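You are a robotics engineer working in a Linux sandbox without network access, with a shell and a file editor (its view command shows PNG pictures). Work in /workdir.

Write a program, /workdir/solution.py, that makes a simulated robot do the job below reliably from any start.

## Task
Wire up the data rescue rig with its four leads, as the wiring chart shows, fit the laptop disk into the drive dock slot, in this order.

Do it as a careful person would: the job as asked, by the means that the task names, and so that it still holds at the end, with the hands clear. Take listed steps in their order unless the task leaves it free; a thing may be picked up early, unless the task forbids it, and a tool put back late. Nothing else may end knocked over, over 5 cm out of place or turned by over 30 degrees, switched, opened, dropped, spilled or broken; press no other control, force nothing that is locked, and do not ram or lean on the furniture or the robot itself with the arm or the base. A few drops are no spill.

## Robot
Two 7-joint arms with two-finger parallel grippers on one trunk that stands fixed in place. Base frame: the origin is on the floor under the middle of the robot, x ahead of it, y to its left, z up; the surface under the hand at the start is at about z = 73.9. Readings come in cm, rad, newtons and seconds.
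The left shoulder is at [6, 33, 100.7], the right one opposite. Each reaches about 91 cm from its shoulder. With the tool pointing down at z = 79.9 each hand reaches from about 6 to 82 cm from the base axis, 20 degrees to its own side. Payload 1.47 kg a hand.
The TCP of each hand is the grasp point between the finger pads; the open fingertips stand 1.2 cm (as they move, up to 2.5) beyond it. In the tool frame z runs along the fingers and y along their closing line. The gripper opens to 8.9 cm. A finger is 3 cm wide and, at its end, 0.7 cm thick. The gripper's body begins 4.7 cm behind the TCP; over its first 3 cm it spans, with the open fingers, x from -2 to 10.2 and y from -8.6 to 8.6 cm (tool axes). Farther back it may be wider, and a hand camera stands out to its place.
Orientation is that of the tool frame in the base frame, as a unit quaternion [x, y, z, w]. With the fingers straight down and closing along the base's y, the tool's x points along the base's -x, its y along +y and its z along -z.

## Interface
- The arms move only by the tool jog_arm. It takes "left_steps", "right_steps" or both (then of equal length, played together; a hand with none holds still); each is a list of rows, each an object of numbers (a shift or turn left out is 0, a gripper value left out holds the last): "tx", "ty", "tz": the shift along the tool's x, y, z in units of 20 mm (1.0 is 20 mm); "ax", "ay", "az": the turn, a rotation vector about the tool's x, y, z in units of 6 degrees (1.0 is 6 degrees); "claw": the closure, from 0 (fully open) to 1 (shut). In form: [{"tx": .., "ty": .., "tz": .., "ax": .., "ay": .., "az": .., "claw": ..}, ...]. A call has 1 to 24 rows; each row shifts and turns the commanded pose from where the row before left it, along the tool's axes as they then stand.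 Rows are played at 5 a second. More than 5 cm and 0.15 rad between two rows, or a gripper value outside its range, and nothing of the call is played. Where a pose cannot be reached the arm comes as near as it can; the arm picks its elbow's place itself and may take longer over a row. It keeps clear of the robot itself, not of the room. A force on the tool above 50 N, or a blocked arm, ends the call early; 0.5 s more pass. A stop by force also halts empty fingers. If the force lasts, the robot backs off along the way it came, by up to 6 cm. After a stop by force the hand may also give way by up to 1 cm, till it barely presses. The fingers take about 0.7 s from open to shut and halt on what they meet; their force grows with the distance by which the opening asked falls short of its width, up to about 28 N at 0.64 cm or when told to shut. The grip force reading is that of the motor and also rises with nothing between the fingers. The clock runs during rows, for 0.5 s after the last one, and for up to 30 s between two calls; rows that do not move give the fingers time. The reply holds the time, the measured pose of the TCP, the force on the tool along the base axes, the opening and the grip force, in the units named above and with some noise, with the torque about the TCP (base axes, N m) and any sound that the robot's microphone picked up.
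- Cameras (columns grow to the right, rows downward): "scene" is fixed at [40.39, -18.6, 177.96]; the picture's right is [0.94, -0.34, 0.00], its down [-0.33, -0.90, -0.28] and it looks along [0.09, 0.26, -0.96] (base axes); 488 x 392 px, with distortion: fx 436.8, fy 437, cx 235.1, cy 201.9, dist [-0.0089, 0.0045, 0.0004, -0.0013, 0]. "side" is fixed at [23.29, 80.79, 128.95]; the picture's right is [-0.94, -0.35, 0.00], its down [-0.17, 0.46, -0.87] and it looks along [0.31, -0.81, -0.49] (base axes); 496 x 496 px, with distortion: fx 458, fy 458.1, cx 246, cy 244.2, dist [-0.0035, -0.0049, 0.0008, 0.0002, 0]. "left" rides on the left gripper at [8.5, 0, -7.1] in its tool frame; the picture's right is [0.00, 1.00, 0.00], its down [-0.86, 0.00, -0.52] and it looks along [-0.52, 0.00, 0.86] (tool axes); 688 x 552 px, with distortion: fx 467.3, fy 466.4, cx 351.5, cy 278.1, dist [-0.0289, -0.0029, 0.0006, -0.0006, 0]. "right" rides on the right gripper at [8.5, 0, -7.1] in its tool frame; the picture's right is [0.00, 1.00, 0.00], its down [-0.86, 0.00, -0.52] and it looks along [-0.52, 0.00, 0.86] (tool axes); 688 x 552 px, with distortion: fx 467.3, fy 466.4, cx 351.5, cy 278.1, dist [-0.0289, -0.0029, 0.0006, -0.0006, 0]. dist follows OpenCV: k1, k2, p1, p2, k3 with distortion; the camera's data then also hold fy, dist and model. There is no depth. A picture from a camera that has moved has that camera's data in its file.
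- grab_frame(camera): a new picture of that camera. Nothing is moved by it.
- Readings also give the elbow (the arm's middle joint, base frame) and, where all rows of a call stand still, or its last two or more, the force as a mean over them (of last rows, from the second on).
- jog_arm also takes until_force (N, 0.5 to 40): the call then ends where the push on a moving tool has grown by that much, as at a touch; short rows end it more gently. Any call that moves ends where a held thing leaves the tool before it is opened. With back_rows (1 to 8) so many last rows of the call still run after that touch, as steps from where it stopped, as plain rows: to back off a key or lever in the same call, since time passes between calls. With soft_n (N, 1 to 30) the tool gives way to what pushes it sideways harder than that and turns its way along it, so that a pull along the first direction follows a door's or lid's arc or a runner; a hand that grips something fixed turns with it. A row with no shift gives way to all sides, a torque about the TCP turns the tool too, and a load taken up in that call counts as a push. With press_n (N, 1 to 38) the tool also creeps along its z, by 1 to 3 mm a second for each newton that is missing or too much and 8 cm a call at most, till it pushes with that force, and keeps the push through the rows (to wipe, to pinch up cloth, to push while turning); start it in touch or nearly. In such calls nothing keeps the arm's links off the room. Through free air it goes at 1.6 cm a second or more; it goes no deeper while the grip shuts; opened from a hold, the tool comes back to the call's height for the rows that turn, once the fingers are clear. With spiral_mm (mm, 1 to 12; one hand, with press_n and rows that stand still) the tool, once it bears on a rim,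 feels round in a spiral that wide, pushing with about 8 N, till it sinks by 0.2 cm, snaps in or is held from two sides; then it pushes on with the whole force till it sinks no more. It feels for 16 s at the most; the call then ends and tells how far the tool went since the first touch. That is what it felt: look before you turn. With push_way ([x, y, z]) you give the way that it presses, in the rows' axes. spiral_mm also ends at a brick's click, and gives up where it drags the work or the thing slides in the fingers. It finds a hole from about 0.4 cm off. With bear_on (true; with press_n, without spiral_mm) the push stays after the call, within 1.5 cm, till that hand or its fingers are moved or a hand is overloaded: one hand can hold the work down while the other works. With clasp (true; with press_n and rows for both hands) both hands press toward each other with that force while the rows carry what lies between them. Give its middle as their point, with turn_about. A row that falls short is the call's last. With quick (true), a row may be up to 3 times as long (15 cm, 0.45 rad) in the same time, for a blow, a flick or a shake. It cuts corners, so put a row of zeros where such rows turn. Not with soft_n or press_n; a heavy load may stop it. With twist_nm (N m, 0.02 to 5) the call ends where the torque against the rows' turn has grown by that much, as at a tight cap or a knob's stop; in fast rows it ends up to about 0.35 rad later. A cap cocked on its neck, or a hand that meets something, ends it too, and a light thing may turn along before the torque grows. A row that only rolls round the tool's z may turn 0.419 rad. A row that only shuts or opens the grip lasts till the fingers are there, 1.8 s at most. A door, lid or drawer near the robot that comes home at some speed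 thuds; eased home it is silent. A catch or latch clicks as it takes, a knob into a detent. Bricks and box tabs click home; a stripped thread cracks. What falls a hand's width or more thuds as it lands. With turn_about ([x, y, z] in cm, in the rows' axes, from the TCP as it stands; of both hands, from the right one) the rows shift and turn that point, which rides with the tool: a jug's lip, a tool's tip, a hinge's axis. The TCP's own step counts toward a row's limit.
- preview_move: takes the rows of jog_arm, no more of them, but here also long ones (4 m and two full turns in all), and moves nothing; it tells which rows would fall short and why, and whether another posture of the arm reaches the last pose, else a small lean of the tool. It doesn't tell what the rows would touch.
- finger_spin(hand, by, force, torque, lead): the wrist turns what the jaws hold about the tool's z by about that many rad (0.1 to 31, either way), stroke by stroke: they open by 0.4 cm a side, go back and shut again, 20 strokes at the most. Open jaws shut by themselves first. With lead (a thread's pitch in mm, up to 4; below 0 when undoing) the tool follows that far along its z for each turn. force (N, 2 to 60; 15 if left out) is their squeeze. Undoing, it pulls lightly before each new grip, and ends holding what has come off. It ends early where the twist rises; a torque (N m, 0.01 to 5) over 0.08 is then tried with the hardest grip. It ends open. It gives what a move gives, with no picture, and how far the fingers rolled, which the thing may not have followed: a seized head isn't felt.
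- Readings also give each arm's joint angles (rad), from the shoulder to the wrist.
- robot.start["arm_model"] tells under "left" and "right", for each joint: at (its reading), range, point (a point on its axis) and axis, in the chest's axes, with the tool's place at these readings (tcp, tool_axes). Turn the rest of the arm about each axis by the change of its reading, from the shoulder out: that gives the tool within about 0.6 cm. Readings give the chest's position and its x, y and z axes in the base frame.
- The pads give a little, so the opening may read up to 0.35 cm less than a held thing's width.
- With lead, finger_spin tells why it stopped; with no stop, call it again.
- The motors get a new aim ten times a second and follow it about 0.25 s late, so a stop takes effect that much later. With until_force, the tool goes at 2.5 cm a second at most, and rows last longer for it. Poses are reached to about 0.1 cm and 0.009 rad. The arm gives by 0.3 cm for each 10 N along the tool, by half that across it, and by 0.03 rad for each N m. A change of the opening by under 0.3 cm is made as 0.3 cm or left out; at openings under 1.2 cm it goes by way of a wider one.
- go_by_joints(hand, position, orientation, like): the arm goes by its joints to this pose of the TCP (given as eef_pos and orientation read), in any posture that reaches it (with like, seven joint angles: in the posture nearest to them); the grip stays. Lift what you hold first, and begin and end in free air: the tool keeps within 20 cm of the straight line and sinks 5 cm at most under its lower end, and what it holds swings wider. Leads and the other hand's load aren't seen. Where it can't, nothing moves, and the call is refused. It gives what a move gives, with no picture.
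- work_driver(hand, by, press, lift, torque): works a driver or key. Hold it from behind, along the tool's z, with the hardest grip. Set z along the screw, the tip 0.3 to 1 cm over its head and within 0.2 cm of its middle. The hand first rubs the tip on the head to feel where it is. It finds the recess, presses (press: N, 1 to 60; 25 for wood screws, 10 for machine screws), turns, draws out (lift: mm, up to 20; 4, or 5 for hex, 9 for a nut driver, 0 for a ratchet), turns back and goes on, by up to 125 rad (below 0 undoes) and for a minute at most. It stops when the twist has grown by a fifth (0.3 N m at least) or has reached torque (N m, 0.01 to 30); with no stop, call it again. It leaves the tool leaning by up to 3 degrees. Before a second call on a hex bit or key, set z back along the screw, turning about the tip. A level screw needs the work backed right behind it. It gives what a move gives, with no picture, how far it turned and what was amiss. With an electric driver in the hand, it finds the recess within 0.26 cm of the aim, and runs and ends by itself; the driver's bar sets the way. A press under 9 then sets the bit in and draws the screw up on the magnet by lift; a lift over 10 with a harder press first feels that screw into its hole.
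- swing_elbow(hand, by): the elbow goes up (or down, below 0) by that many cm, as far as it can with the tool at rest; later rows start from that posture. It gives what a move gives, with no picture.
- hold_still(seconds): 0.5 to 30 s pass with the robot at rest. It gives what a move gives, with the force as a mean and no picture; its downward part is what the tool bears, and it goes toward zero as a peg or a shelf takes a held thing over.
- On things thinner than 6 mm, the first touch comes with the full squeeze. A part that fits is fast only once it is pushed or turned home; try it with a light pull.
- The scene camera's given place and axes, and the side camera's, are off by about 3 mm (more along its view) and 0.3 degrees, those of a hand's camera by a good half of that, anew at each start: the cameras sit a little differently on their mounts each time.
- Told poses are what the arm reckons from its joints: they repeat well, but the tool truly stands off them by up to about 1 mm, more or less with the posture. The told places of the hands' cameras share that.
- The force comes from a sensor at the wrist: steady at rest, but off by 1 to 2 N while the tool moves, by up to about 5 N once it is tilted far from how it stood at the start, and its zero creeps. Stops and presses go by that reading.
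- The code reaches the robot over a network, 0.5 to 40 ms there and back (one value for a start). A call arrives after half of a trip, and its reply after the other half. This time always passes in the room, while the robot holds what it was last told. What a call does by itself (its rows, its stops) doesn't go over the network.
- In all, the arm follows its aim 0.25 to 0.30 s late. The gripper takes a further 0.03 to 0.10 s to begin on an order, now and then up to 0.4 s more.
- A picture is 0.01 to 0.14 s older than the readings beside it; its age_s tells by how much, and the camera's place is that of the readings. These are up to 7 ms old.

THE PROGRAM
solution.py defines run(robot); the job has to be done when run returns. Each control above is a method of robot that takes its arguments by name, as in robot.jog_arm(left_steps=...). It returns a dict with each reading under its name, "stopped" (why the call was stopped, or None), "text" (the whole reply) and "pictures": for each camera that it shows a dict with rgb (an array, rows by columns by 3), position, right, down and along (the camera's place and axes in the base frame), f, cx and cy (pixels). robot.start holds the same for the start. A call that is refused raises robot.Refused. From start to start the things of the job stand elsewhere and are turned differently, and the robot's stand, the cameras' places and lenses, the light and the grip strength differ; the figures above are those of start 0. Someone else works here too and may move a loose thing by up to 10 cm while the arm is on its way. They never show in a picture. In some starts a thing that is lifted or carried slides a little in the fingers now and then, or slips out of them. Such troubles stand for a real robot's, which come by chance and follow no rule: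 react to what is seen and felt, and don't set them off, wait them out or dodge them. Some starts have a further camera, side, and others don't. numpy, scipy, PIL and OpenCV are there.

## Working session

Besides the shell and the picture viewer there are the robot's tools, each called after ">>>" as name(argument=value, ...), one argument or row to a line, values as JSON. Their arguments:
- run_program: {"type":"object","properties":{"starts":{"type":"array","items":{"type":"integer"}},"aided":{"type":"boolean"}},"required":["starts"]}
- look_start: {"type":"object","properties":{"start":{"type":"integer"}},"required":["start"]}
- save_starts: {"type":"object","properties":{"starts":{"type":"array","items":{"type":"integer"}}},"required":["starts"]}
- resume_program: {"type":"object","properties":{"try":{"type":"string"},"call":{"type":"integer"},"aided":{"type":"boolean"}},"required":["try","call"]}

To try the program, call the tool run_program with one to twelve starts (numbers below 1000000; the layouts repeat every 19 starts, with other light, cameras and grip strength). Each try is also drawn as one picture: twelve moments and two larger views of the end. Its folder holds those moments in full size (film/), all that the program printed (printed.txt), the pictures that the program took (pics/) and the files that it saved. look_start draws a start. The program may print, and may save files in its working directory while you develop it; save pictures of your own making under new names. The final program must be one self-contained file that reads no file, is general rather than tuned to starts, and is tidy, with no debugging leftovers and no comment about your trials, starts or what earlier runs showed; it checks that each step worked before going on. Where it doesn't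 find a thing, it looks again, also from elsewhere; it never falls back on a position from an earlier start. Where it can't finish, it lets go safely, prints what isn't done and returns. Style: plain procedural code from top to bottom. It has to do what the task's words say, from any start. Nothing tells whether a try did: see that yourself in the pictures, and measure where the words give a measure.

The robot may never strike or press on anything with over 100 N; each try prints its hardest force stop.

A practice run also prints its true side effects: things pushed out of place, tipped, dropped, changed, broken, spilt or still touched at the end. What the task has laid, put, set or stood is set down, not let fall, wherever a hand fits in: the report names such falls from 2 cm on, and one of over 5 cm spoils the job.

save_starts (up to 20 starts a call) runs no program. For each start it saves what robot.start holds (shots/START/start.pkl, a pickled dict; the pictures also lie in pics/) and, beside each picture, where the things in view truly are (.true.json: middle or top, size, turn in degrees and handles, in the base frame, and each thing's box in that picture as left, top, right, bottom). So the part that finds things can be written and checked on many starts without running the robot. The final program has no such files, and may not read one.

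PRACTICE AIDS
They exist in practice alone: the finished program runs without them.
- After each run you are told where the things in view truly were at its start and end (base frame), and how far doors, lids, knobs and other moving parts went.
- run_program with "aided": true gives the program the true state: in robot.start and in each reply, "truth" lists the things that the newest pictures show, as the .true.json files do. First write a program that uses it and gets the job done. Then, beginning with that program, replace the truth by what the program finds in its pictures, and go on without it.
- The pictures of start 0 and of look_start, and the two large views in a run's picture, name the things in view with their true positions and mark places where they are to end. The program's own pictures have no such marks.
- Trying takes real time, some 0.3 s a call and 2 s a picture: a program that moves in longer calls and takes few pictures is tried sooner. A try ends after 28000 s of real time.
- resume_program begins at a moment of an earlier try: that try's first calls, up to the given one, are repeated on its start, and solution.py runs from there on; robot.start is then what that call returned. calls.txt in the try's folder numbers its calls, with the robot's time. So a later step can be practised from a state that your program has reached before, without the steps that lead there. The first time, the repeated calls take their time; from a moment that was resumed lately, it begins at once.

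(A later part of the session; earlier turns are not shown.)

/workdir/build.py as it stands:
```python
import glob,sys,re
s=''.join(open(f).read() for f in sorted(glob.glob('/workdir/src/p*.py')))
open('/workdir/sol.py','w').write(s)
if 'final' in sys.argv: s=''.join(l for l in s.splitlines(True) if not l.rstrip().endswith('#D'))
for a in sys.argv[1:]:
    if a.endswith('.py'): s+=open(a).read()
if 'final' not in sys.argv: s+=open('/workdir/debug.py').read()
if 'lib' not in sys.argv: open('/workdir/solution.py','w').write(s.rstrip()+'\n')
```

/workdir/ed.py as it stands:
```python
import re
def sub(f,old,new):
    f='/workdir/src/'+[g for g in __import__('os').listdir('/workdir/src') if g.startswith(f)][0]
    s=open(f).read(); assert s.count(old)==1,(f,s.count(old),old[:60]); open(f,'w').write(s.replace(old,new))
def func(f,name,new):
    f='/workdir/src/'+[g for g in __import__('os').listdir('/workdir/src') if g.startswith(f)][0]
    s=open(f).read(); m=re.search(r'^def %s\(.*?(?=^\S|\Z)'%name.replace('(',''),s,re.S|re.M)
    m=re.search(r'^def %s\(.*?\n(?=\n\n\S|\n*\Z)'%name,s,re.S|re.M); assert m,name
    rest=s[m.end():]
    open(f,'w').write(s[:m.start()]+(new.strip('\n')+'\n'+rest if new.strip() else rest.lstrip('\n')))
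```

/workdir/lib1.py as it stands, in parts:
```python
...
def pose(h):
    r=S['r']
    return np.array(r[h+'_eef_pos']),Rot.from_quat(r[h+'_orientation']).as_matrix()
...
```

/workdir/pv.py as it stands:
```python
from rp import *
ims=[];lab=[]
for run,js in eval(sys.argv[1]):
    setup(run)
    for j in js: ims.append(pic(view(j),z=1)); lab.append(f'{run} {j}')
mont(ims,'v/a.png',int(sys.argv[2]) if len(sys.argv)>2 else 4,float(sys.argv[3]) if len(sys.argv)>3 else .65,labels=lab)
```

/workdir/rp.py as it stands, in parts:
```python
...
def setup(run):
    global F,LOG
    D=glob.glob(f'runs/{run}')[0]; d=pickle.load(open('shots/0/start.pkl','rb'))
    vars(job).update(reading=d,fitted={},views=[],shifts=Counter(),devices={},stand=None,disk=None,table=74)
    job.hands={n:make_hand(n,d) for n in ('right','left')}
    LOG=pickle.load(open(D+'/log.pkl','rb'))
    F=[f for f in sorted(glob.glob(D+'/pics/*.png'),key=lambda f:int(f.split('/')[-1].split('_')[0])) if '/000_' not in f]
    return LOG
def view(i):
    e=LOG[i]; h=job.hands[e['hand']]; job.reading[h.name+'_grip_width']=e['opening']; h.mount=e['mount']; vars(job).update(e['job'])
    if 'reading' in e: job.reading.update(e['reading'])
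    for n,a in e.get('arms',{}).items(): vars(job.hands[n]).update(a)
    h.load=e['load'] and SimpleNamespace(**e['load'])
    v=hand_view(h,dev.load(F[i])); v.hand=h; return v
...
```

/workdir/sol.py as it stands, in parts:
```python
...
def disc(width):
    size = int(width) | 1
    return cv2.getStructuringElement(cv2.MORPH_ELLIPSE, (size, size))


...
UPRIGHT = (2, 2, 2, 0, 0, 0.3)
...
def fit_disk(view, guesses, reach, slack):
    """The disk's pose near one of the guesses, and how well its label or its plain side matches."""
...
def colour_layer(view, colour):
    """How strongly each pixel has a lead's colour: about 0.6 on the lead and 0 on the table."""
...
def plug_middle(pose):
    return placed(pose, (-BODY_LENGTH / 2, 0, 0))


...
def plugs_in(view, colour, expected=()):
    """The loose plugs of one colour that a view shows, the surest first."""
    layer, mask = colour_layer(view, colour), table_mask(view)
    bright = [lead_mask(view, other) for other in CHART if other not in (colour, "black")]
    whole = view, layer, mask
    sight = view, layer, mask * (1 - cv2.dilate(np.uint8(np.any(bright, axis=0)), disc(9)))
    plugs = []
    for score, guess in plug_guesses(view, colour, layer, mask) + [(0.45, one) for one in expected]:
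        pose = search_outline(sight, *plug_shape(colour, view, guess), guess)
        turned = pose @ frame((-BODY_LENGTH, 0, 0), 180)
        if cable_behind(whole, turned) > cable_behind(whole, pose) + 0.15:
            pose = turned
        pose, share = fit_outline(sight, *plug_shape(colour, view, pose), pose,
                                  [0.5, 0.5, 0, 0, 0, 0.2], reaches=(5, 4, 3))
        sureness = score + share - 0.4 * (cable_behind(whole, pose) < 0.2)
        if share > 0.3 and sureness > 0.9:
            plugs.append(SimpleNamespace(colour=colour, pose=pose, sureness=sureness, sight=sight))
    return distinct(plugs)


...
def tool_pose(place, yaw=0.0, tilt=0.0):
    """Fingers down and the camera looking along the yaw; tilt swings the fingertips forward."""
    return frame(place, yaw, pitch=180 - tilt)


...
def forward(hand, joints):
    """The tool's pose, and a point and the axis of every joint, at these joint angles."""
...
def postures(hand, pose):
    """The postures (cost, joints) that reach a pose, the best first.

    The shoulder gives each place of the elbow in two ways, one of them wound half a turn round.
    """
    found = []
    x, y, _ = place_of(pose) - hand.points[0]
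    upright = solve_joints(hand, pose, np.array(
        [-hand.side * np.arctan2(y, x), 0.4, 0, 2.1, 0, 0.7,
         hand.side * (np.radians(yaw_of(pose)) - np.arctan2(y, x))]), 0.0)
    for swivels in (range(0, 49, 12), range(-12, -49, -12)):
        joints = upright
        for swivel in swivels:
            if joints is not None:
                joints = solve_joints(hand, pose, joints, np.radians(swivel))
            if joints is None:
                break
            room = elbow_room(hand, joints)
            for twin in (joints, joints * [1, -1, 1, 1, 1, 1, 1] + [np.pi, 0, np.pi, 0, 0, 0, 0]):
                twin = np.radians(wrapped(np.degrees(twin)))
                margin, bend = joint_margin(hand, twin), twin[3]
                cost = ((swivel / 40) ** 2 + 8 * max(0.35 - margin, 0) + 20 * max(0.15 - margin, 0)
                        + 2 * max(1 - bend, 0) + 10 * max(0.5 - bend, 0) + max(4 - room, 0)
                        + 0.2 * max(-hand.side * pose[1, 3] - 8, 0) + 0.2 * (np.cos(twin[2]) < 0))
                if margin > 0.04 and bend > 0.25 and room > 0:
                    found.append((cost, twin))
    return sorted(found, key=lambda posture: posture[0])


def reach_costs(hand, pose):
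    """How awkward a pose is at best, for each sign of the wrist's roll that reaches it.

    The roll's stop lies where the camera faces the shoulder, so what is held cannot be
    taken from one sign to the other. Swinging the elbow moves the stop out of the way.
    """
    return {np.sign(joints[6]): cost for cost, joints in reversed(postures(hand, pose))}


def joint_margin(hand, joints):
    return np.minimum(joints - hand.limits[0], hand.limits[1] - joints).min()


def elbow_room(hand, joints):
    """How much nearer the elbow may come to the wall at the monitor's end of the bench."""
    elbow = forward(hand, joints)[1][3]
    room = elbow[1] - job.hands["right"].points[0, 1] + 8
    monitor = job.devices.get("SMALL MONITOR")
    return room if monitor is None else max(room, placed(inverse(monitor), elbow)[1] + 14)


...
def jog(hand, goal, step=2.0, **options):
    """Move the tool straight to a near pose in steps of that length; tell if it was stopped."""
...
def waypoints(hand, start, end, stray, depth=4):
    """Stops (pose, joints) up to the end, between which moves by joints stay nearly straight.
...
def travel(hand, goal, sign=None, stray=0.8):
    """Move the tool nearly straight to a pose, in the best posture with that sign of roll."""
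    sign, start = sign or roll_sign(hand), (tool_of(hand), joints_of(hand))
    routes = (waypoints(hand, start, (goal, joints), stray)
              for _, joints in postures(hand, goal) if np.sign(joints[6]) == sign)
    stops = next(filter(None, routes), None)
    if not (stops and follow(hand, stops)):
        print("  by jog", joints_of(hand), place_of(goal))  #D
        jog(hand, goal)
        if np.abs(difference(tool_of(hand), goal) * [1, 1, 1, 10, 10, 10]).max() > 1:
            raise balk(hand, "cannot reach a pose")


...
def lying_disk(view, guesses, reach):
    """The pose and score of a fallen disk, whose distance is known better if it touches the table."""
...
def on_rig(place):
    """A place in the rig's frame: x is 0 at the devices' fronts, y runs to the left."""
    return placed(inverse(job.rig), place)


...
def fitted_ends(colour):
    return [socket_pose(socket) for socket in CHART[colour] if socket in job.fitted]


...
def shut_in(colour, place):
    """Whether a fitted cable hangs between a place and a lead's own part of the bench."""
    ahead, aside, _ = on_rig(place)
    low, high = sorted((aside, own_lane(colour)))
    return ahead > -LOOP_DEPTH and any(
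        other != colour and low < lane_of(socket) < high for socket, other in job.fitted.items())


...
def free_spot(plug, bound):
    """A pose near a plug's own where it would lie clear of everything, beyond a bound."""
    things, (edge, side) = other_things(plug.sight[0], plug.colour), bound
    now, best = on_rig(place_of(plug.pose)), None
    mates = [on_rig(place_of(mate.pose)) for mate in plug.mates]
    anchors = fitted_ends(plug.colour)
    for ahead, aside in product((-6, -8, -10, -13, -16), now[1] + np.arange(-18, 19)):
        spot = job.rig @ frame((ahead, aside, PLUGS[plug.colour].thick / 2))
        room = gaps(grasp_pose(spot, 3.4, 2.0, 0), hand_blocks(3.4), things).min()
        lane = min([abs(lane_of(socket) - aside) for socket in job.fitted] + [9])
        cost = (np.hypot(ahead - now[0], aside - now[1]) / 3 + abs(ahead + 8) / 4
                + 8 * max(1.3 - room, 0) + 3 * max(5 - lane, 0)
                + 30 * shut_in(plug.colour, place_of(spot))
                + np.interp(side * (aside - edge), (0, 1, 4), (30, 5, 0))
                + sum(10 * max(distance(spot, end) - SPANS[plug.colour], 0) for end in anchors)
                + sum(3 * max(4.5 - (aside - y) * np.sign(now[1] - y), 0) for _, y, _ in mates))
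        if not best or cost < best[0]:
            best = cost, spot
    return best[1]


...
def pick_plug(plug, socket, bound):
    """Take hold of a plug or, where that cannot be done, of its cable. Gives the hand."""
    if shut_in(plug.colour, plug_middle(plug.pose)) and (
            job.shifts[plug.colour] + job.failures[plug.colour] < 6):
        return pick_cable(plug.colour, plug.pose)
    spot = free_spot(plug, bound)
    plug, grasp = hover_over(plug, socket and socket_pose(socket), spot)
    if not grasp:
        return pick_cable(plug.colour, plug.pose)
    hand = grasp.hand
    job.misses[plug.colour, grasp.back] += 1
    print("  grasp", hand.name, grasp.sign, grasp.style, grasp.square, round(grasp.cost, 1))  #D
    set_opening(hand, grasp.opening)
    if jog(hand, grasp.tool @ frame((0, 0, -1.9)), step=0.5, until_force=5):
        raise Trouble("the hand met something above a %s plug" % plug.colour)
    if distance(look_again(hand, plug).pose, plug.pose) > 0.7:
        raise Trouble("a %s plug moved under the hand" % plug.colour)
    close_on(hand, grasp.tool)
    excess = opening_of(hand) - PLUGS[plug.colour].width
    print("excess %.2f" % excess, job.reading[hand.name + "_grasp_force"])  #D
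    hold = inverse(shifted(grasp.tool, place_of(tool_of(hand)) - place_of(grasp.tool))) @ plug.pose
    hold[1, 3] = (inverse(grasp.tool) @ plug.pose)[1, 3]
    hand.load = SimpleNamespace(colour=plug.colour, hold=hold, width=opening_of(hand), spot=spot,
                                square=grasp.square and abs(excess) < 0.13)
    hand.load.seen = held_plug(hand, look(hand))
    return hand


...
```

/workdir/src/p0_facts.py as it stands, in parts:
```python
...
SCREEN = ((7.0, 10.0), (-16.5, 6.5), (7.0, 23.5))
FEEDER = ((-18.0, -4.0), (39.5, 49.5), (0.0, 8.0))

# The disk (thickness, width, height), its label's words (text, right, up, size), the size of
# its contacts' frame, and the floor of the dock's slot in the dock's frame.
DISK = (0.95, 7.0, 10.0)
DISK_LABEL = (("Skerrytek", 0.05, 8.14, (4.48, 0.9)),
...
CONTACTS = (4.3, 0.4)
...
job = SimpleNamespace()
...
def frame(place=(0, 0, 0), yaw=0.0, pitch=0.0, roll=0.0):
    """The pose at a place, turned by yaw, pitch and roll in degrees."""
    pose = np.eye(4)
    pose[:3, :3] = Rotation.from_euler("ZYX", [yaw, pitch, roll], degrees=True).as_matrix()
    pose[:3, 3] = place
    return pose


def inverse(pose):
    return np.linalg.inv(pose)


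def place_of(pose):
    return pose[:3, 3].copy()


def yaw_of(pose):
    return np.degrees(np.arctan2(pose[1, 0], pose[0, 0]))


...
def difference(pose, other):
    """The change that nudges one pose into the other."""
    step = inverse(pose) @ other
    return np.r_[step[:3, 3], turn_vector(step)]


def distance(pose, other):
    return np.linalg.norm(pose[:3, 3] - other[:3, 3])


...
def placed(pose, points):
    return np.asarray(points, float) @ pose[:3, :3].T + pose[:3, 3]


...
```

```bash
cd /workdir && python sm.py 035 1500 | sed -E 's/\[2.0,0,0,0 aside\]//g; s/\([0-9]+\)//g; s/<disk down[^>]*>//; s/ aside//g'; sed -n '/disk plan/,$p' runs/035_start140/printed.txt | grep -v lying | cut -c1-150 | head -24
```

```text
start138 MIXED 46:  bla>Sr bla>-r yel>Br yel>Rr[2.0,0,180,0] bla>Rr blu>Rr blu>Dl red>Dl red>PlE  <END 8 951>
start139 MIXED 43:  bla>Sr bla>-r yel>Br yel>Rl bla>Rr blu>Rr blu>Dl red>Dl red>PlE  <END 8 937>
start140 MIXED 48:  bla>Sr yel>Br yel>Rr bla>Rr blu>Rr blu>Dl red>Dl red>Pl chk 0.33 <STOP go_by_joints stopped (left hand): the held thing left the tool; the commanded pose is> <SOUND heard: thud> <stop stopped (left hand): the held thing left the tool; the commanded pose is now the meas> <Note: the left arm was held up on its way> <disk anew [-10.55  15.83   5.19] [ 0.6   0.43 -0.68] 0.09> <disk anew [-17.39  20.03  -1.9 ] [0. 0. 1.] 0.13> <disk anew [-6.99 23.75 18.34] [0.41 0.72 0.56] 0.27> <disk anew [-22.25  18.6    2.88] [-0.92  0.27  0.3 ] 0.24> <disk anew [-19.2   16.98   2.52] [ 0.94 -0.13 -0.32] 0.21> <Note: the disk was not found> <Not done: the disk is not in the dock> <END 8 1219>
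start141 MIXED 42:  bla>Sr bla>-r yel>Br yel>Rl bla>Rr red>-l red>-l blu>Rl blu>Dl red>Dl red>PlE  <END 8 994>
start142 MIXED 38:  bla>Sr bla>- <Note: a black plug is no longer where it was> bla>-r[1.2,10,0,0] yel>Rr[2.0,0,180,0] bla>-r[2.0,10,0,0] yel>Br bla>R <Note: a black plug is no longer where it was> bla>R <Note: a black plug is no longer where it was> bla>R <Note: a black plug is no longer where it was> bla>R <Note: a black plug is no longer where it was> bla>R <Note: a black plug is no longer where it was> red>-l red>-l[2.5,10,0,2] blu>Rl blu>Dl red>Dl red>Pl bla>Rr[2.5,0,0,88]{0.37 0.02} bla>Rr[2.0,10,0,113]{0.36 0.02}BBBB <Note: a black plug slid in the fingers> bla>RrE  <END 8 1544>
start143 MIXED 43:  bla>Sr bla>-r[2.5,10,0,0] yel>Br yel>Rl bla>Rr red>-l red>-l[2.5,10,0,3] blu>Rl blu>Dl red>Dl red>PlE  <END 8 1035>
start144 MIXED 42:  bla>Sr bla>-r yel>Br yel>RlE bla>Rr blu>Dl blu>R <cable left [-12.17 -16.24   0.4 ] [-17.17  -4.46   0.4 ] 87 True> blu>Rr red>Dl red>PlE  <END 8 1006>
start145 MIXED 45:  bla>Sr yel>Br yel>Rl bla>Rr red>-l red>-l blu>Rl blu>Dl red>Dl red>PlE  <END 8 967>
start146 MIXED 49:  bla>Sr bla>-r[1.2,-22,0,4]{0.53 0.01} yel>Br yel>Rr[2.0,0,180,0] bla>Rr red>-l[2.0,10,0,0] blu>Rl blu>Dl red>Dl red>PlE  <END 8 1268>
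start147 MIXED 47:  bla>Sr bla>-r yel>Br yel>Rr[2.0,0,180,0] bla>Rr blu>Dl blu>Rr red>Dl red>PlE  <END 8 1003>
start148 MIXED 43:  bla>Sr bla>-r[2.5,10,0,56] <gripped above 0.60 Note: the right fingers shut on nothing> <give way [0.3 0.  5.6] [ 39.69 -12.64  76.44]> bla>-r[2.0,10,0,0] yel>Br{0.68 0.00} yel>Rl bla>Rr blu>Dl blu>Rr red>Dl red>PlE  <END 8 1046>
start149 MIXED 44:  bla>Sr bla>-r yel>Br yel>Rl bla>Rr blu>Dl blu>Rr red>Dl red>PlE  <END 8 938>
#98 0.28  disk plan left -1 [-0.   0.   8.4] [ 0.34  0.   -0.94] [ 5.32 -0.06  4.4 ] 6
#99  disk again [ 0.15  0.01 -0.11  0.    0.   -0.15] 0.96
  disk width 7.0 [ 0.2 -0.6  2. ] 7.0
#100  held disk [-0.13  0.13 -0.    1.09  0.32  1.44] 0.94
#101  held disk [ 0.01  0.14 -0.    1.18 -0.06  1.6 ] 0.93
  STOP go_by_joints stopped (left hand): the held thing left the tool; the commanded pose is now the measured one
  SOUND heard: thud
  stop stopped (left hand): the held thing left the tool; the commanded pose is now the measured one [55.73 26.97 91.46] [55.83 26.85 91.5 ] [-0.1 -0.
Note: the left arm was held up on its way
#102  docked [0.   0.1  0.34] 0.19
disk anew [-10.55  15.83   5.19] [ 0.6   0.43 -0.68] 0.09
disk anew [-17.39  20.03  -1.9 ] [0. 0. 1.] 0.13
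disk anew [-6.99 23.75 18.34] [0.41 0.72 0.56] 0.27
disk anew [-22.25  18.6    2.88] [-0.92  0.27  0.3 ] 0.24
disk anew [-19.2   16.98   2.52] [ 0.94 -0.13 -0.32] 0.21
#108#109disk [52.07 33.31 75.68] [50.21 36.86 66.59] 125.3 0.27
#110disk [52.07 33.31 75.68] [55.88 38.35 64.25] 27.4 0.04
#111disk [52.07 33.31 75.68] [47.37 30.89 65.19] 124.9 0.03
#112disk [52.07 33.31 75.68] [48.63 31.2  65.71] -55.1 0.02
#113#114#115disk [49.36 32.27 75.68] [51.67 31.25 77.95] 99.4 0.13
#116disk [49.36 32.27 75.68] [54.64 28.59 74.53] -8.7 0.12
#117disk [49.36 32.27 75.68] [47.74 27.98 77.88] -171.8 0.17
#118disk [49.36 32.27 75.68] [50.94 33.53 66.68] -54.3 0.08
#119#120disk [46.43 29.51 75.68] [50.17 29.29 78.35] 94.2 0.15
```

```bash
cd /workdir && python pv.py "(('035*140',(101,103,104,105,106,107)),)" 3 0.62
```

```text
(no output)
```

View /workdir/v/a.png

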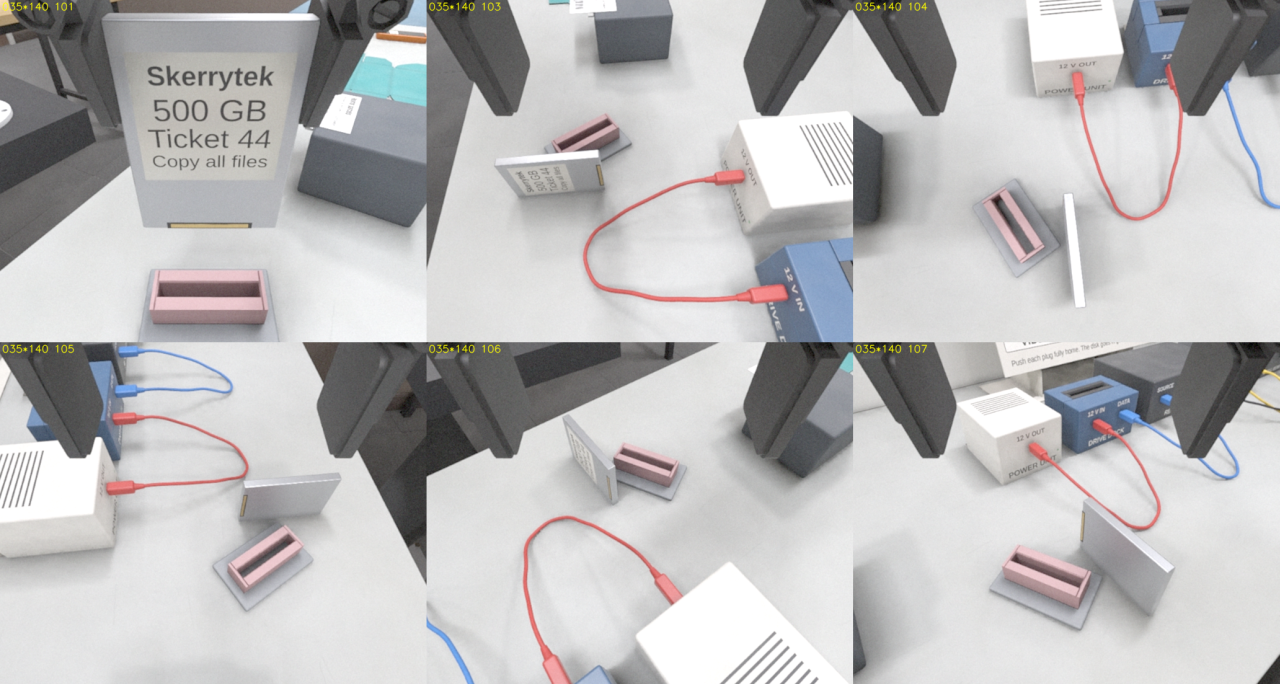

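```bash
cd /workdir && sed -n '/MIXED/,$p' runs/035_start142/printed.txt | grep -E "found black|Note|MOVE black" | cut -c1-130 | sed -n '1,14p;24,34p'; sed -n '1,/MIXED/p' runs/035_start142/printed.txt | grep -E "found black|Note|early" | cut -c1-130
```

```text
#38#39#40#41 found black [(array([ -8.4 , -46.39]), -25, 1.86), (array([ -3.5 , -38.38]), -26, 1.57)]
405 MOVE black ('SMALL MONITOR', 'VIDEO')
 found black [(array([ -2.8 , -37.57]), -12, 1.64)]
447 MOVE black None
#48Note: a black plug is no longer where it was
 found black [(array([ -2.79, -37.5 ]), -11, 1.7)]
488 MOVE black None
 found black [(array([ -6.87, -46.38]), -11, 1.99)]
603 MOVE black None
 found black [(array([ -6.68, -56.57]), 20, 1.78)]
#69 found black [(array([ -6.68, -56.62]), 20, 1.37)]
710 MOVE black ('RESCUE COMPUTER', 'VIDEO')
#72Note: a black plug is no longer where it was
#73#74 found black [(array([ -6.61, -56.55]), 20, 1.77)]
893 MOVE black ('RESCUE COMPUTER', 'VIDEO')
#90Note: a black plug is no longer where it was
#116 found black [(array([ -6.7 , -56.63]), 19, 1.34)]
#122 found black [(array([ -6.66, -56.65]), 19, 1.39)]
#127 found black [(array([ -6.68, -56.64]), 20, 1.41)]
1267 MOVE black ('RESCUE COMPUTER', 'VIDEO')
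#131 found black [(array([ -5.89, -60.34]), -13, 1.75)]
1324 MOVE black ('RESCUE COMPUTER', 'VIDEO')
Note: a black plug slid in the fingers
#140 found black [(array([ -5.76, -60.39]), -15, 1.79)]
1410 MOVE black ('RESCUE COMPUTER', 'VIDEO')
 found black [(array([ -8.5 , -46.44]), -29, 1.96), (array([ -4.36, -38.17]), -27, 1.87)]
Note: the right arm cannot reach a pose
Note: the right arm was held up on its way
Note: the right arm was held up on its way
Note: the right arm was held up on its way
#9#10 found black [(array([ -4.41, -38.23]), -28, 1.96), (array([-33.96, -52.19]), -96, 1.35)]
Note: the right arm was held up on its way
#30 found black [(array([ -8.43, -46.43]), -29, 1.98), (array([ -4.54, -38.09]), -27, 1.94)]
```

```bash
cd /workdir && sed -n '1,/MIXED/p' runs/035_start142/printed.txt | sed -n '9,30p' | cut -c1-200; python pv.py "(('035*142',(48,69,72,90,127,131)),)" 3 0.62
```

```text
#8 found yellow [(array([ -3.81, -29.07]), 28, 1.84), (array([ -6.33, -24.58]), 26, 1.72)]
 found black [(array([ -8.5 , -46.44]), -29, 1.96), (array([ -4.36, -38.17]), -27, 1.87)]
  by jog [ 0.51 -0.35 -0.01  2.35  0.1   1.29 -2.6 ] [ 42.99 -27.5   90.17]
  jog short None [-4.    5.47  3.23]
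Note: the right arm cannot reach a pose
  STOP go_by_joints stopped (right hand): the arm was blocked; the commanded pose is now the measured one
  posture [ 1.71 -0.89 -1.06  2.35 -0.66  1.51 -2.81] [ 2.03 -1.41 -1.07  2.3  -1.01  1.9  -2.89]
  stop stopped (right hand): the arm was blocked; the commanded pose is now the measured one [ 36.37 -21.03  95.38] [ 37.61 -21.57  94.6 ] [ 0.   0.  -0.2]
Note: the right arm was held up on its way
  STOP go_by_joints stopped (right hand): the arm was blocked; the commanded pose is now the measured one
  stop stopped (right hand): the arm was blocked; the commanded pose is now the measured one [ 35.96 -25.18  96.24] [ 37.57 -21.53  94.64] [-0.3  0.1 -0.1]
Note: the right arm was held up on its way
  STOP go_by_joints stopped (right hand): the arm was blocked; the commanded pose is now the measured one
  stop stopped (right hand): the arm was blocked; the commanded pose is now the measured one [ 35.93 -25.15  96.27] [ 37.5  -21.47  94.66] [-0.2  0.  -0.1]
Note: the right arm was held up on its way
#9#10 found black [(array([ -4.41, -38.23]), -28, 1.96), (array([-33.96, -52.19]), -96, 1.35)]
  STOP go_by_joints stopped (right hand): the arm was blocked (hand on something outside); the commanded pose is now the measured one
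  posture [-2.71 -0.81  1.29  2.48  0.62  1.94  2.83] [-1.97 -0.75  0.93  2.53  0.51  1.78  2.77]
  stop stopped (right hand): the arm was blocked (hand on something outside); the commanded pose is now the measured one [ 17.21 -48.06  90.17] [ 21.56 -44.86  92.95] [-0.2  0.  -0.1]
Note: the right arm was held up on its way
#11 found red [(array([-7.04, 13.66]), -18, 1.81), (array([-8.3 ,  8.83]), -18, 1.76)]
#12 found yellow [(array([ -3.81, -29.06]), 28, 1.86), (array([ -6.33, -24.56]), 26, 1.7)]
```

View /workdir/v/a.png

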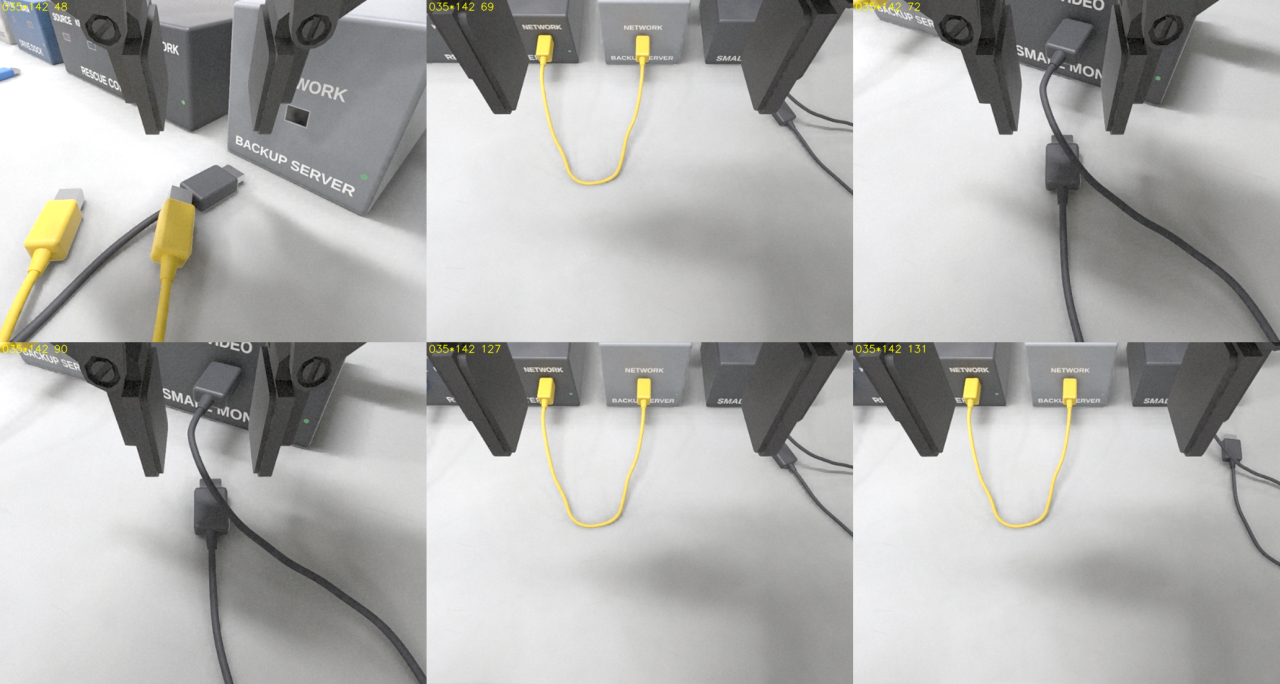

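```bash
cd /workdir && grep -l "by jog" runs/0{20,26,31,33,34,35}*/printed.txt | while read f; do echo $f $(grep -c "by jog" $f) $(grep -c "cannot reach" $f); done; grep -l "arm was blocked" runs/0{20,26,31,33,34,35}*/printed.txt; cat > t30.py <<'E'
from rp import *
L=setup('035_start142'); v=view(8); job.balks=Counter(); job.misses=Counter(); h=job.hands['right']
j=np.array([0.51,-0.35,-0.01,2.35,0.1,1.29,-2.6]); st=(forward(h,j)[0],j)
for yaw in (-34,):
    goal=tool_pose((42.99,-27.5,90.17),yaw)
    for c,q in postures(h,goal):
        if q[6]<0: print(round(c,2),q,round(elbow_room(h,q),1),[(lambda w: w and len(w))(waypoints(h,st,(goal,q),s)) for s in (2,3,4,6)])
print(h.limits)
for q in ([2.03,-1.41,-1.07,2.3,-1.01,1.9,-2.89],[-1.97,-0.75,0.93,2.53,0.51,1.78,2.77]):
    T,P,_=forward(h,np.array(q)); M=inverse(job.devices['SMALL MONITOR'])
    print(placed(M,P[[0,3,5]]).ravel(),placed(M@T,[(0,0,0),(10,0,-8)]).ravel())
E
python t30.py
```

```text
runs/031_start97/printed.txt 3 0
runs/034_start129/printed.txt 1 0
runs/034_start136/printed.txt 1 0
runs/035_start142/printed.txt 1 1
runs/035_start142/printed.txt
0.0 [ 0.15 -0.23 -0.    2.49 -0.    0.89 -2.4 ] 13.7 [1, 1, 1, 1]
0.09 [-0.56 -0.3   0.69  2.48  0.24  0.91 -2.59] 19.3 [1, 1, 1, 1]
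0.09 [ 0.85 -0.3  -0.69  2.48 -0.24  0.91 -2.21] 8.3 [1, 1, 1, 1]
0.29 [ 2.58  0.3  -2.46  2.48  0.24  0.91 -2.59] 19.3 [None, None, None, None]
0.29 [-2.29  0.3   2.46  2.48 -0.24  0.91 -2.21] 8.3 [None, None, None, None]
0.87 [-0.92 -0.45  1.02  2.47  0.46  0.98 -2.77] 24.7 [2, 2, 1, 1]
1.07 [ 2.22  0.45 -2.12  2.47  0.46  0.98 -2.77] 24.7 [None, None, None, None]
1.23 [ 1.21 -0.45 -1.02  2.47 -0.46  0.98 -2.03] 3.1 [2, 1, 1, 1]
1.43 [-1.93  0.45  2.12  2.47 -0.46  0.98 -2.03] 3.1 [None, None, None, None]
2.87 [-1.11 -0.62  1.16  2.45  0.65  1.08 -2.92] 29.7 [2, 2, 2, 1]
3.07 [ 2.04  0.62 -1.98  2.45  0.65  1.08 -2.92] 29.7 [None, None, None, None]
[[-3.05 -2.02 -3.05 -0.05 -3.05 -1.66 -3.05]
 [ 3.05  2.06  3.05  3.16  3.05  3.11  3.05]]
[-46.77   0.15  26.53 -27.86 -21.68  33.71 -15.02   8.79  45.53] [-16.4   14.72  20.43 -19.52   6.09  29.36]
[-46.77   0.15  26.53 -37.44  15.75  50.1  -25.8  -16.71  43.44] [-30.25 -10.31  18.82 -33.35  -7.66  30.96]
```

```bash
cd /workdir && grep -h -B1 "by jog" runs/034_start1{29,36}/printed.txt runs/031_start97/printed.txt | cut -c1-140; sed -n '20,34p' runs/035_start142/calls.txt | cut -c1-330 | tail -9 | grep -n "jog_arm\|go_by" | cut -c1-260
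```

```text
#38  held [-0.14 -0.28  3.13] 0.89 [343.55 356.74]
  by jog [-1.32 -0.38  1.53  2.56  0.62  0.69 -0.09] [42.09 28.2  81.1 ]
--
#20  held [  0.17  -0.04 -11.46] 0.92 [352.52 382.48]
  by jog [ 1.21 -0.09 -1.02  2.3  -0.1   0.89  2.99] [41.56 22.36 97.22]
--
#74  disk plan right -1 [ 1.3 -0.   8.4] [-0.82  0.   -0.57] [-21.   -20.74   0.  ] 84
  by jog [ 0.56 -0.17  0.    2.19  0.12  1.26 -2.52] [38.37  5.67 89.85]
  by jog [-0.62 -0.66  1.59  2.43  1.69  0.4  -0.98] [43.12 10.58 81.51]
--
#77  held disk [-0.1   0.59 -0.06  2.81 -1.18 -4.82] 0.73
  by jog [-1.13 -0.95  1.94  2.03  1.82  0.49 -0.98] [45.52 13.22 85.02]
1:26 34.4 s go_by_joints
2:27 35.6 s go_by_joints
4:29 37.4 s go_by_joints
5:30 39.8 s go_by_joints
7:32 42.4 s go_by_joints
8:33 43.2 s go_by_joints
9:34 49.6 s go_by_joints
```

```bash
cd /workdir && cat > t30.py <<'E'
from rp import *
L=setup('035_start142'); v=view(8); job.balks=Counter(); job.misses=Counter(); h=job.hands['right']
j=np.array([0.51,-0.35,-0.01,2.35,0.1,1.29,-2.6]); st=(forward(h,j)[0],j)
for yaw in (146,):
  for tilt in (0,10):
    goal=tool_pose((42.99,-27.5,90.17),yaw,tilt)
    for c,q in postures(h,goal)[:20]:
        if q[6]<0: print(tilt,round(c,2),q,round(elbow_room(h,q),1),[(lambda w: w and len(w))(waypoints(h,st,(goal,q),s)) for s in (2,3,4,6)])
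E
python t30.py
```

```text
(no output)
```

```bash
cd /workdir && python - <<'E'
from ed import *
func('p3','reach_costs','''def reach_costs(hand, pose):
    """How awkward a pose is at best, for each sign of the wrist's roll that reaches it.

    The roll's stop lies where the camera faces the shoulder, so what is held cannot be
    taken from one sign to the other there. Swinging the elbow moves the stop out of the way.
    """
    return {sign: cost for cost, joints in reversed(postures(hand, pose))
            for sign in (-1, 1) if has_sign(joints, sign)}


def has_sign(joints, sign):
    """Whether the wrist's roll has that sign; far from its stop it has both."""
    return sign * joints[6] > -1.0
''')
sub('p3','if np.sign(joints[6]) == sign)','if has_sign(joints, sign))')
sub('p3','''        jog(hand, goal)
        if np.abs''','''        if np.linalg.norm(difference(hand.aim, goal)[3:]) < 1:
            jog(hand, goal)
        if np.abs''')
func('p3','elbow_room','''def wall_room(hand, joints):
    """How much nearer the arm may come to the wall at the monitor's end of the bench."""
    elbow, wrist = forward(hand, joints)[1][[3, 5]]
    room = elbow[1] - job.hands["right"].points[0, 1] + 8
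    if "SMALL MONITOR" not in job.devices:
        return room
    elbow_room, wrist_room = placed(inverse(job.devices["SMALL MONITOR"]), [elbow, wrist])[:, 1] + 14
    return min(max(room, elbow_room), wrist_room)
''')
sub('p3','room = elbow_room(hand, joints)','room = wall_room(hand, joints)')
sub('p2','''        if share > 0.3 and sureness > 0.9:''','''        if share > 0.3 and sureness > 0.9 and on_rig(place_of(pose))[0] > -BENCH_DEPTH:''')
sub('p0','''FEEDER = ((-18.0, -4.0), (39.5, 49.5), (0.0, 8.0))
''','''FEEDER = ((-18.0, -4.0), (39.5, 49.5), (0.0, 8.0))

# How far the bench reaches in front of the devices.
BENCH_DEPTH = 30.0
''')
sub('p5','''    mates = [on_rig(place_of(mate.pose)) for mate in plug.mates]
    anchors = fitted_ends(plug.colour)
''','''    anchors = fitted_ends(plug.colour)
    mates = [on_rig(place_of(pose))[1] for pose in [mate.pose for mate in plug.mates] + anchors]
''')
sub('p5','''                + sum(3 * max(4.5 - (aside - y) * np.sign(now[1] - y), 0) for _, y, _ in mates))''',
'''                + (10 if anchors else 3) * crossing)''')
sub('p5','''        cost = (np.hypot(ahead - now[0]''','''        crossing = sum(max(4.5 - (aside - mate) * np.sign(now[1] - mate), 0) for mate in mates)
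        cost = (np.hypot(ahead - now[0]''')
sub('p6','''    if shut_in(plug.colour, plug_middle(plug.pose)) and (
            job.shifts[plug.colour] + job.failures[plug.colour] < 6):
        return''','''    job.misses[plug.colour] += 1
    moves = job.shifts[plug.colour] + job.failures[plug.colour]
    if job.misses[plug.colour] % 3 == 0 or moves < 6 and shut_in(plug.colour, plug_middle(plug.pose)):
        return''')
func('p4','disk_in','''def contact_guesses(view, place):
    """Poses of the disk that put its contacts on one of the gold streaks seen near a place."""
    layer = colour_layer(view, "yellow")
    gold = np.uint8(layer - cv2.morphologyEx(layer, cv2.MORPH_OPEN, disc(13)) > 0.07) * view.open
    for streak in cv2.findContours(gold, cv2.RETR_EXTERNAL, cv2.CHAIN_APPROX_NONE)[0]:
        spans = np.linalg.norm(streak - streak[:, 0], axis=2)
        pixels = streak[list(np.unravel_index(spans.argmax(), spans.shape)), 0]
        rays = np.c_[pixels, (1, 1)] @ (view.pose[:3, :3] @ inverse(view.lens)).T
        for heights in product((0.5, 1.5, 2.5, 3.5, 4.5, 5.5, 7, 8.5, 10), repeat=2):
            ends = place_of(view.pose) + rays * ((job.table + np.array(heights) - view.pose[2, 3]) / rays[:, 2])[:, None]
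            along = ends[1] - ends[0]
            length = np.linalg.norm(along)
            if abs(length - CONTACTS[0] + 0.3) < 0.45 and np.linalg.norm(ends.mean(0) - place) < 20:
                yaw, roll = np.degrees([np.arctan2(-along[0], along[1]), np.arcsin(along[2] / length)])
                for turn, pitch in product((0, 180), range(0, 360, 15)):
                    yield frame(ends.mean(0), yaw, 0, roll) @ frame(yaw=turn, pitch=pitch)


def disk_in(view, place):
    """The likeliest pose of the disk, standing, leaning or lying near a place, and its score."""
    half = frame((0, 0, DISK[2] / 2))
    standing = [frame(place, yaw_of(view.tool) + 180 + turn) @ frame((depth, 0, 0))
                for turn in range(-56, 57, 8) for depth in np.arange(-9, 10, 1.5)]
    fits = [fit_disk(view, standing, 15, UPRIGHT)]
    fallen = list(contact_guesses(view, place))
    for side in (-1, 1):
        guesses = [pose for pose in fallen
                   if side * difference(pose, view.pose)[0] > 0.35 * distance(pose, view.pose)]
        if guesses:
            fits.append(lying_disk(view, guesses, 1.0))
    return max(fits, key=lambda fit: fit[1])
''')
E
python build.py lib; cat > t31.py <<'E'
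from rp import *
import time,io,contextlib
from multiprocessing import Pool
cv2.setNumThreads(1)
def one(D):
    setup(D[5:]); t=open(D+'/printed.txt').read(); out=D[-7:]; ims=[]
    m=re.search(r'#(\d+)  docked',t); n=int(m[1])+1
    k=len(re.findall('disk anew',re.split(r'disk plan|disk \[',t[m.end():])[0]))
    for i in range(n,n+k):
        v=view(i); place=placed(v.pose,(0,0,32)); place[2]=job.table; t0=time.time()
        with contextlib.redirect_stdout(io.StringIO()): p,s=disk_in(v,place)
        out+=f" | {s:.2f}"+(f" {on_rig(placed(p,(0,0,5))).round(1)} {p[2,:3].round(1)}" if s>.5 else '')+f" {time.time()-t0:.0f}s"
    return out
Ds=[D for a in sys.argv[1:] for D in sorted(glob.glob(f'runs/{a}'))]
for o in Pool(4).map(one,Ds): print(re.sub(r' +',' ',o))
E
OMP_NUM_THREADS=1 python t31.py '031*' '035*140'
```

```text
tart100 | 0.72 [-27.4 10.9 0.6] [ 1. -0. -0.] 6s
tart101 | 0.94 [-20.2 30.8 0.8] [-1. -0. -0.1] 7s
tart102 | 0.51 [-13.9 16.9 4.1] [ 0.8 -0.5 -0.4] 7s | 0.28 10s | 0.27 28s | 0.53 [-13.1 17.4 2.9] [ 0.9 -0. -0.5] 6s | 0.19 14s
tart105 | 0.74 [-16.4 10.4 1.3] [ 1. -0.1 -0.1] 8s
tart107 | 0.59 [-3.5 18.6 0.8] [ 1. 0. -0.] 7s | 0.53 [-4.2 18.7 3.3] [1. 0.2 0.1] 9s
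tart108 | 0.93 [-12.3 17.2 7.7] [0. 0. 1.] 7s
tart109 | 0.71 [-18.2 28.9 0.8] [-1. -0.1 -0. ] 7s
tart110 | 0.79 [-14.5 12.6 1.1] [ 1. -0.1 -0.1] 7s
tart113 | 0.19 2s
start97 | 0.77 [-12.5 10.2 1. ] [ 1. 0. -0.1] 8s | 0.72 [-12.5 10.2 1.2] [ 1. 0.1 -0.1] 9s
start98 | 0.93 [-9.3 33.3 2. ] [-1. -0.1 -0.2] 7s | 0.43 8s
start99 | 0.75 [-21.9 16.8 0.7] [ 1. -0. -0.] 9s
tart140 | 0.87 [-19. 17.1 3.5] [ 0. -1. -0.] 5s | 0.13 2s | 0.38 3s | 0.10 3s | 0.25 3s
```

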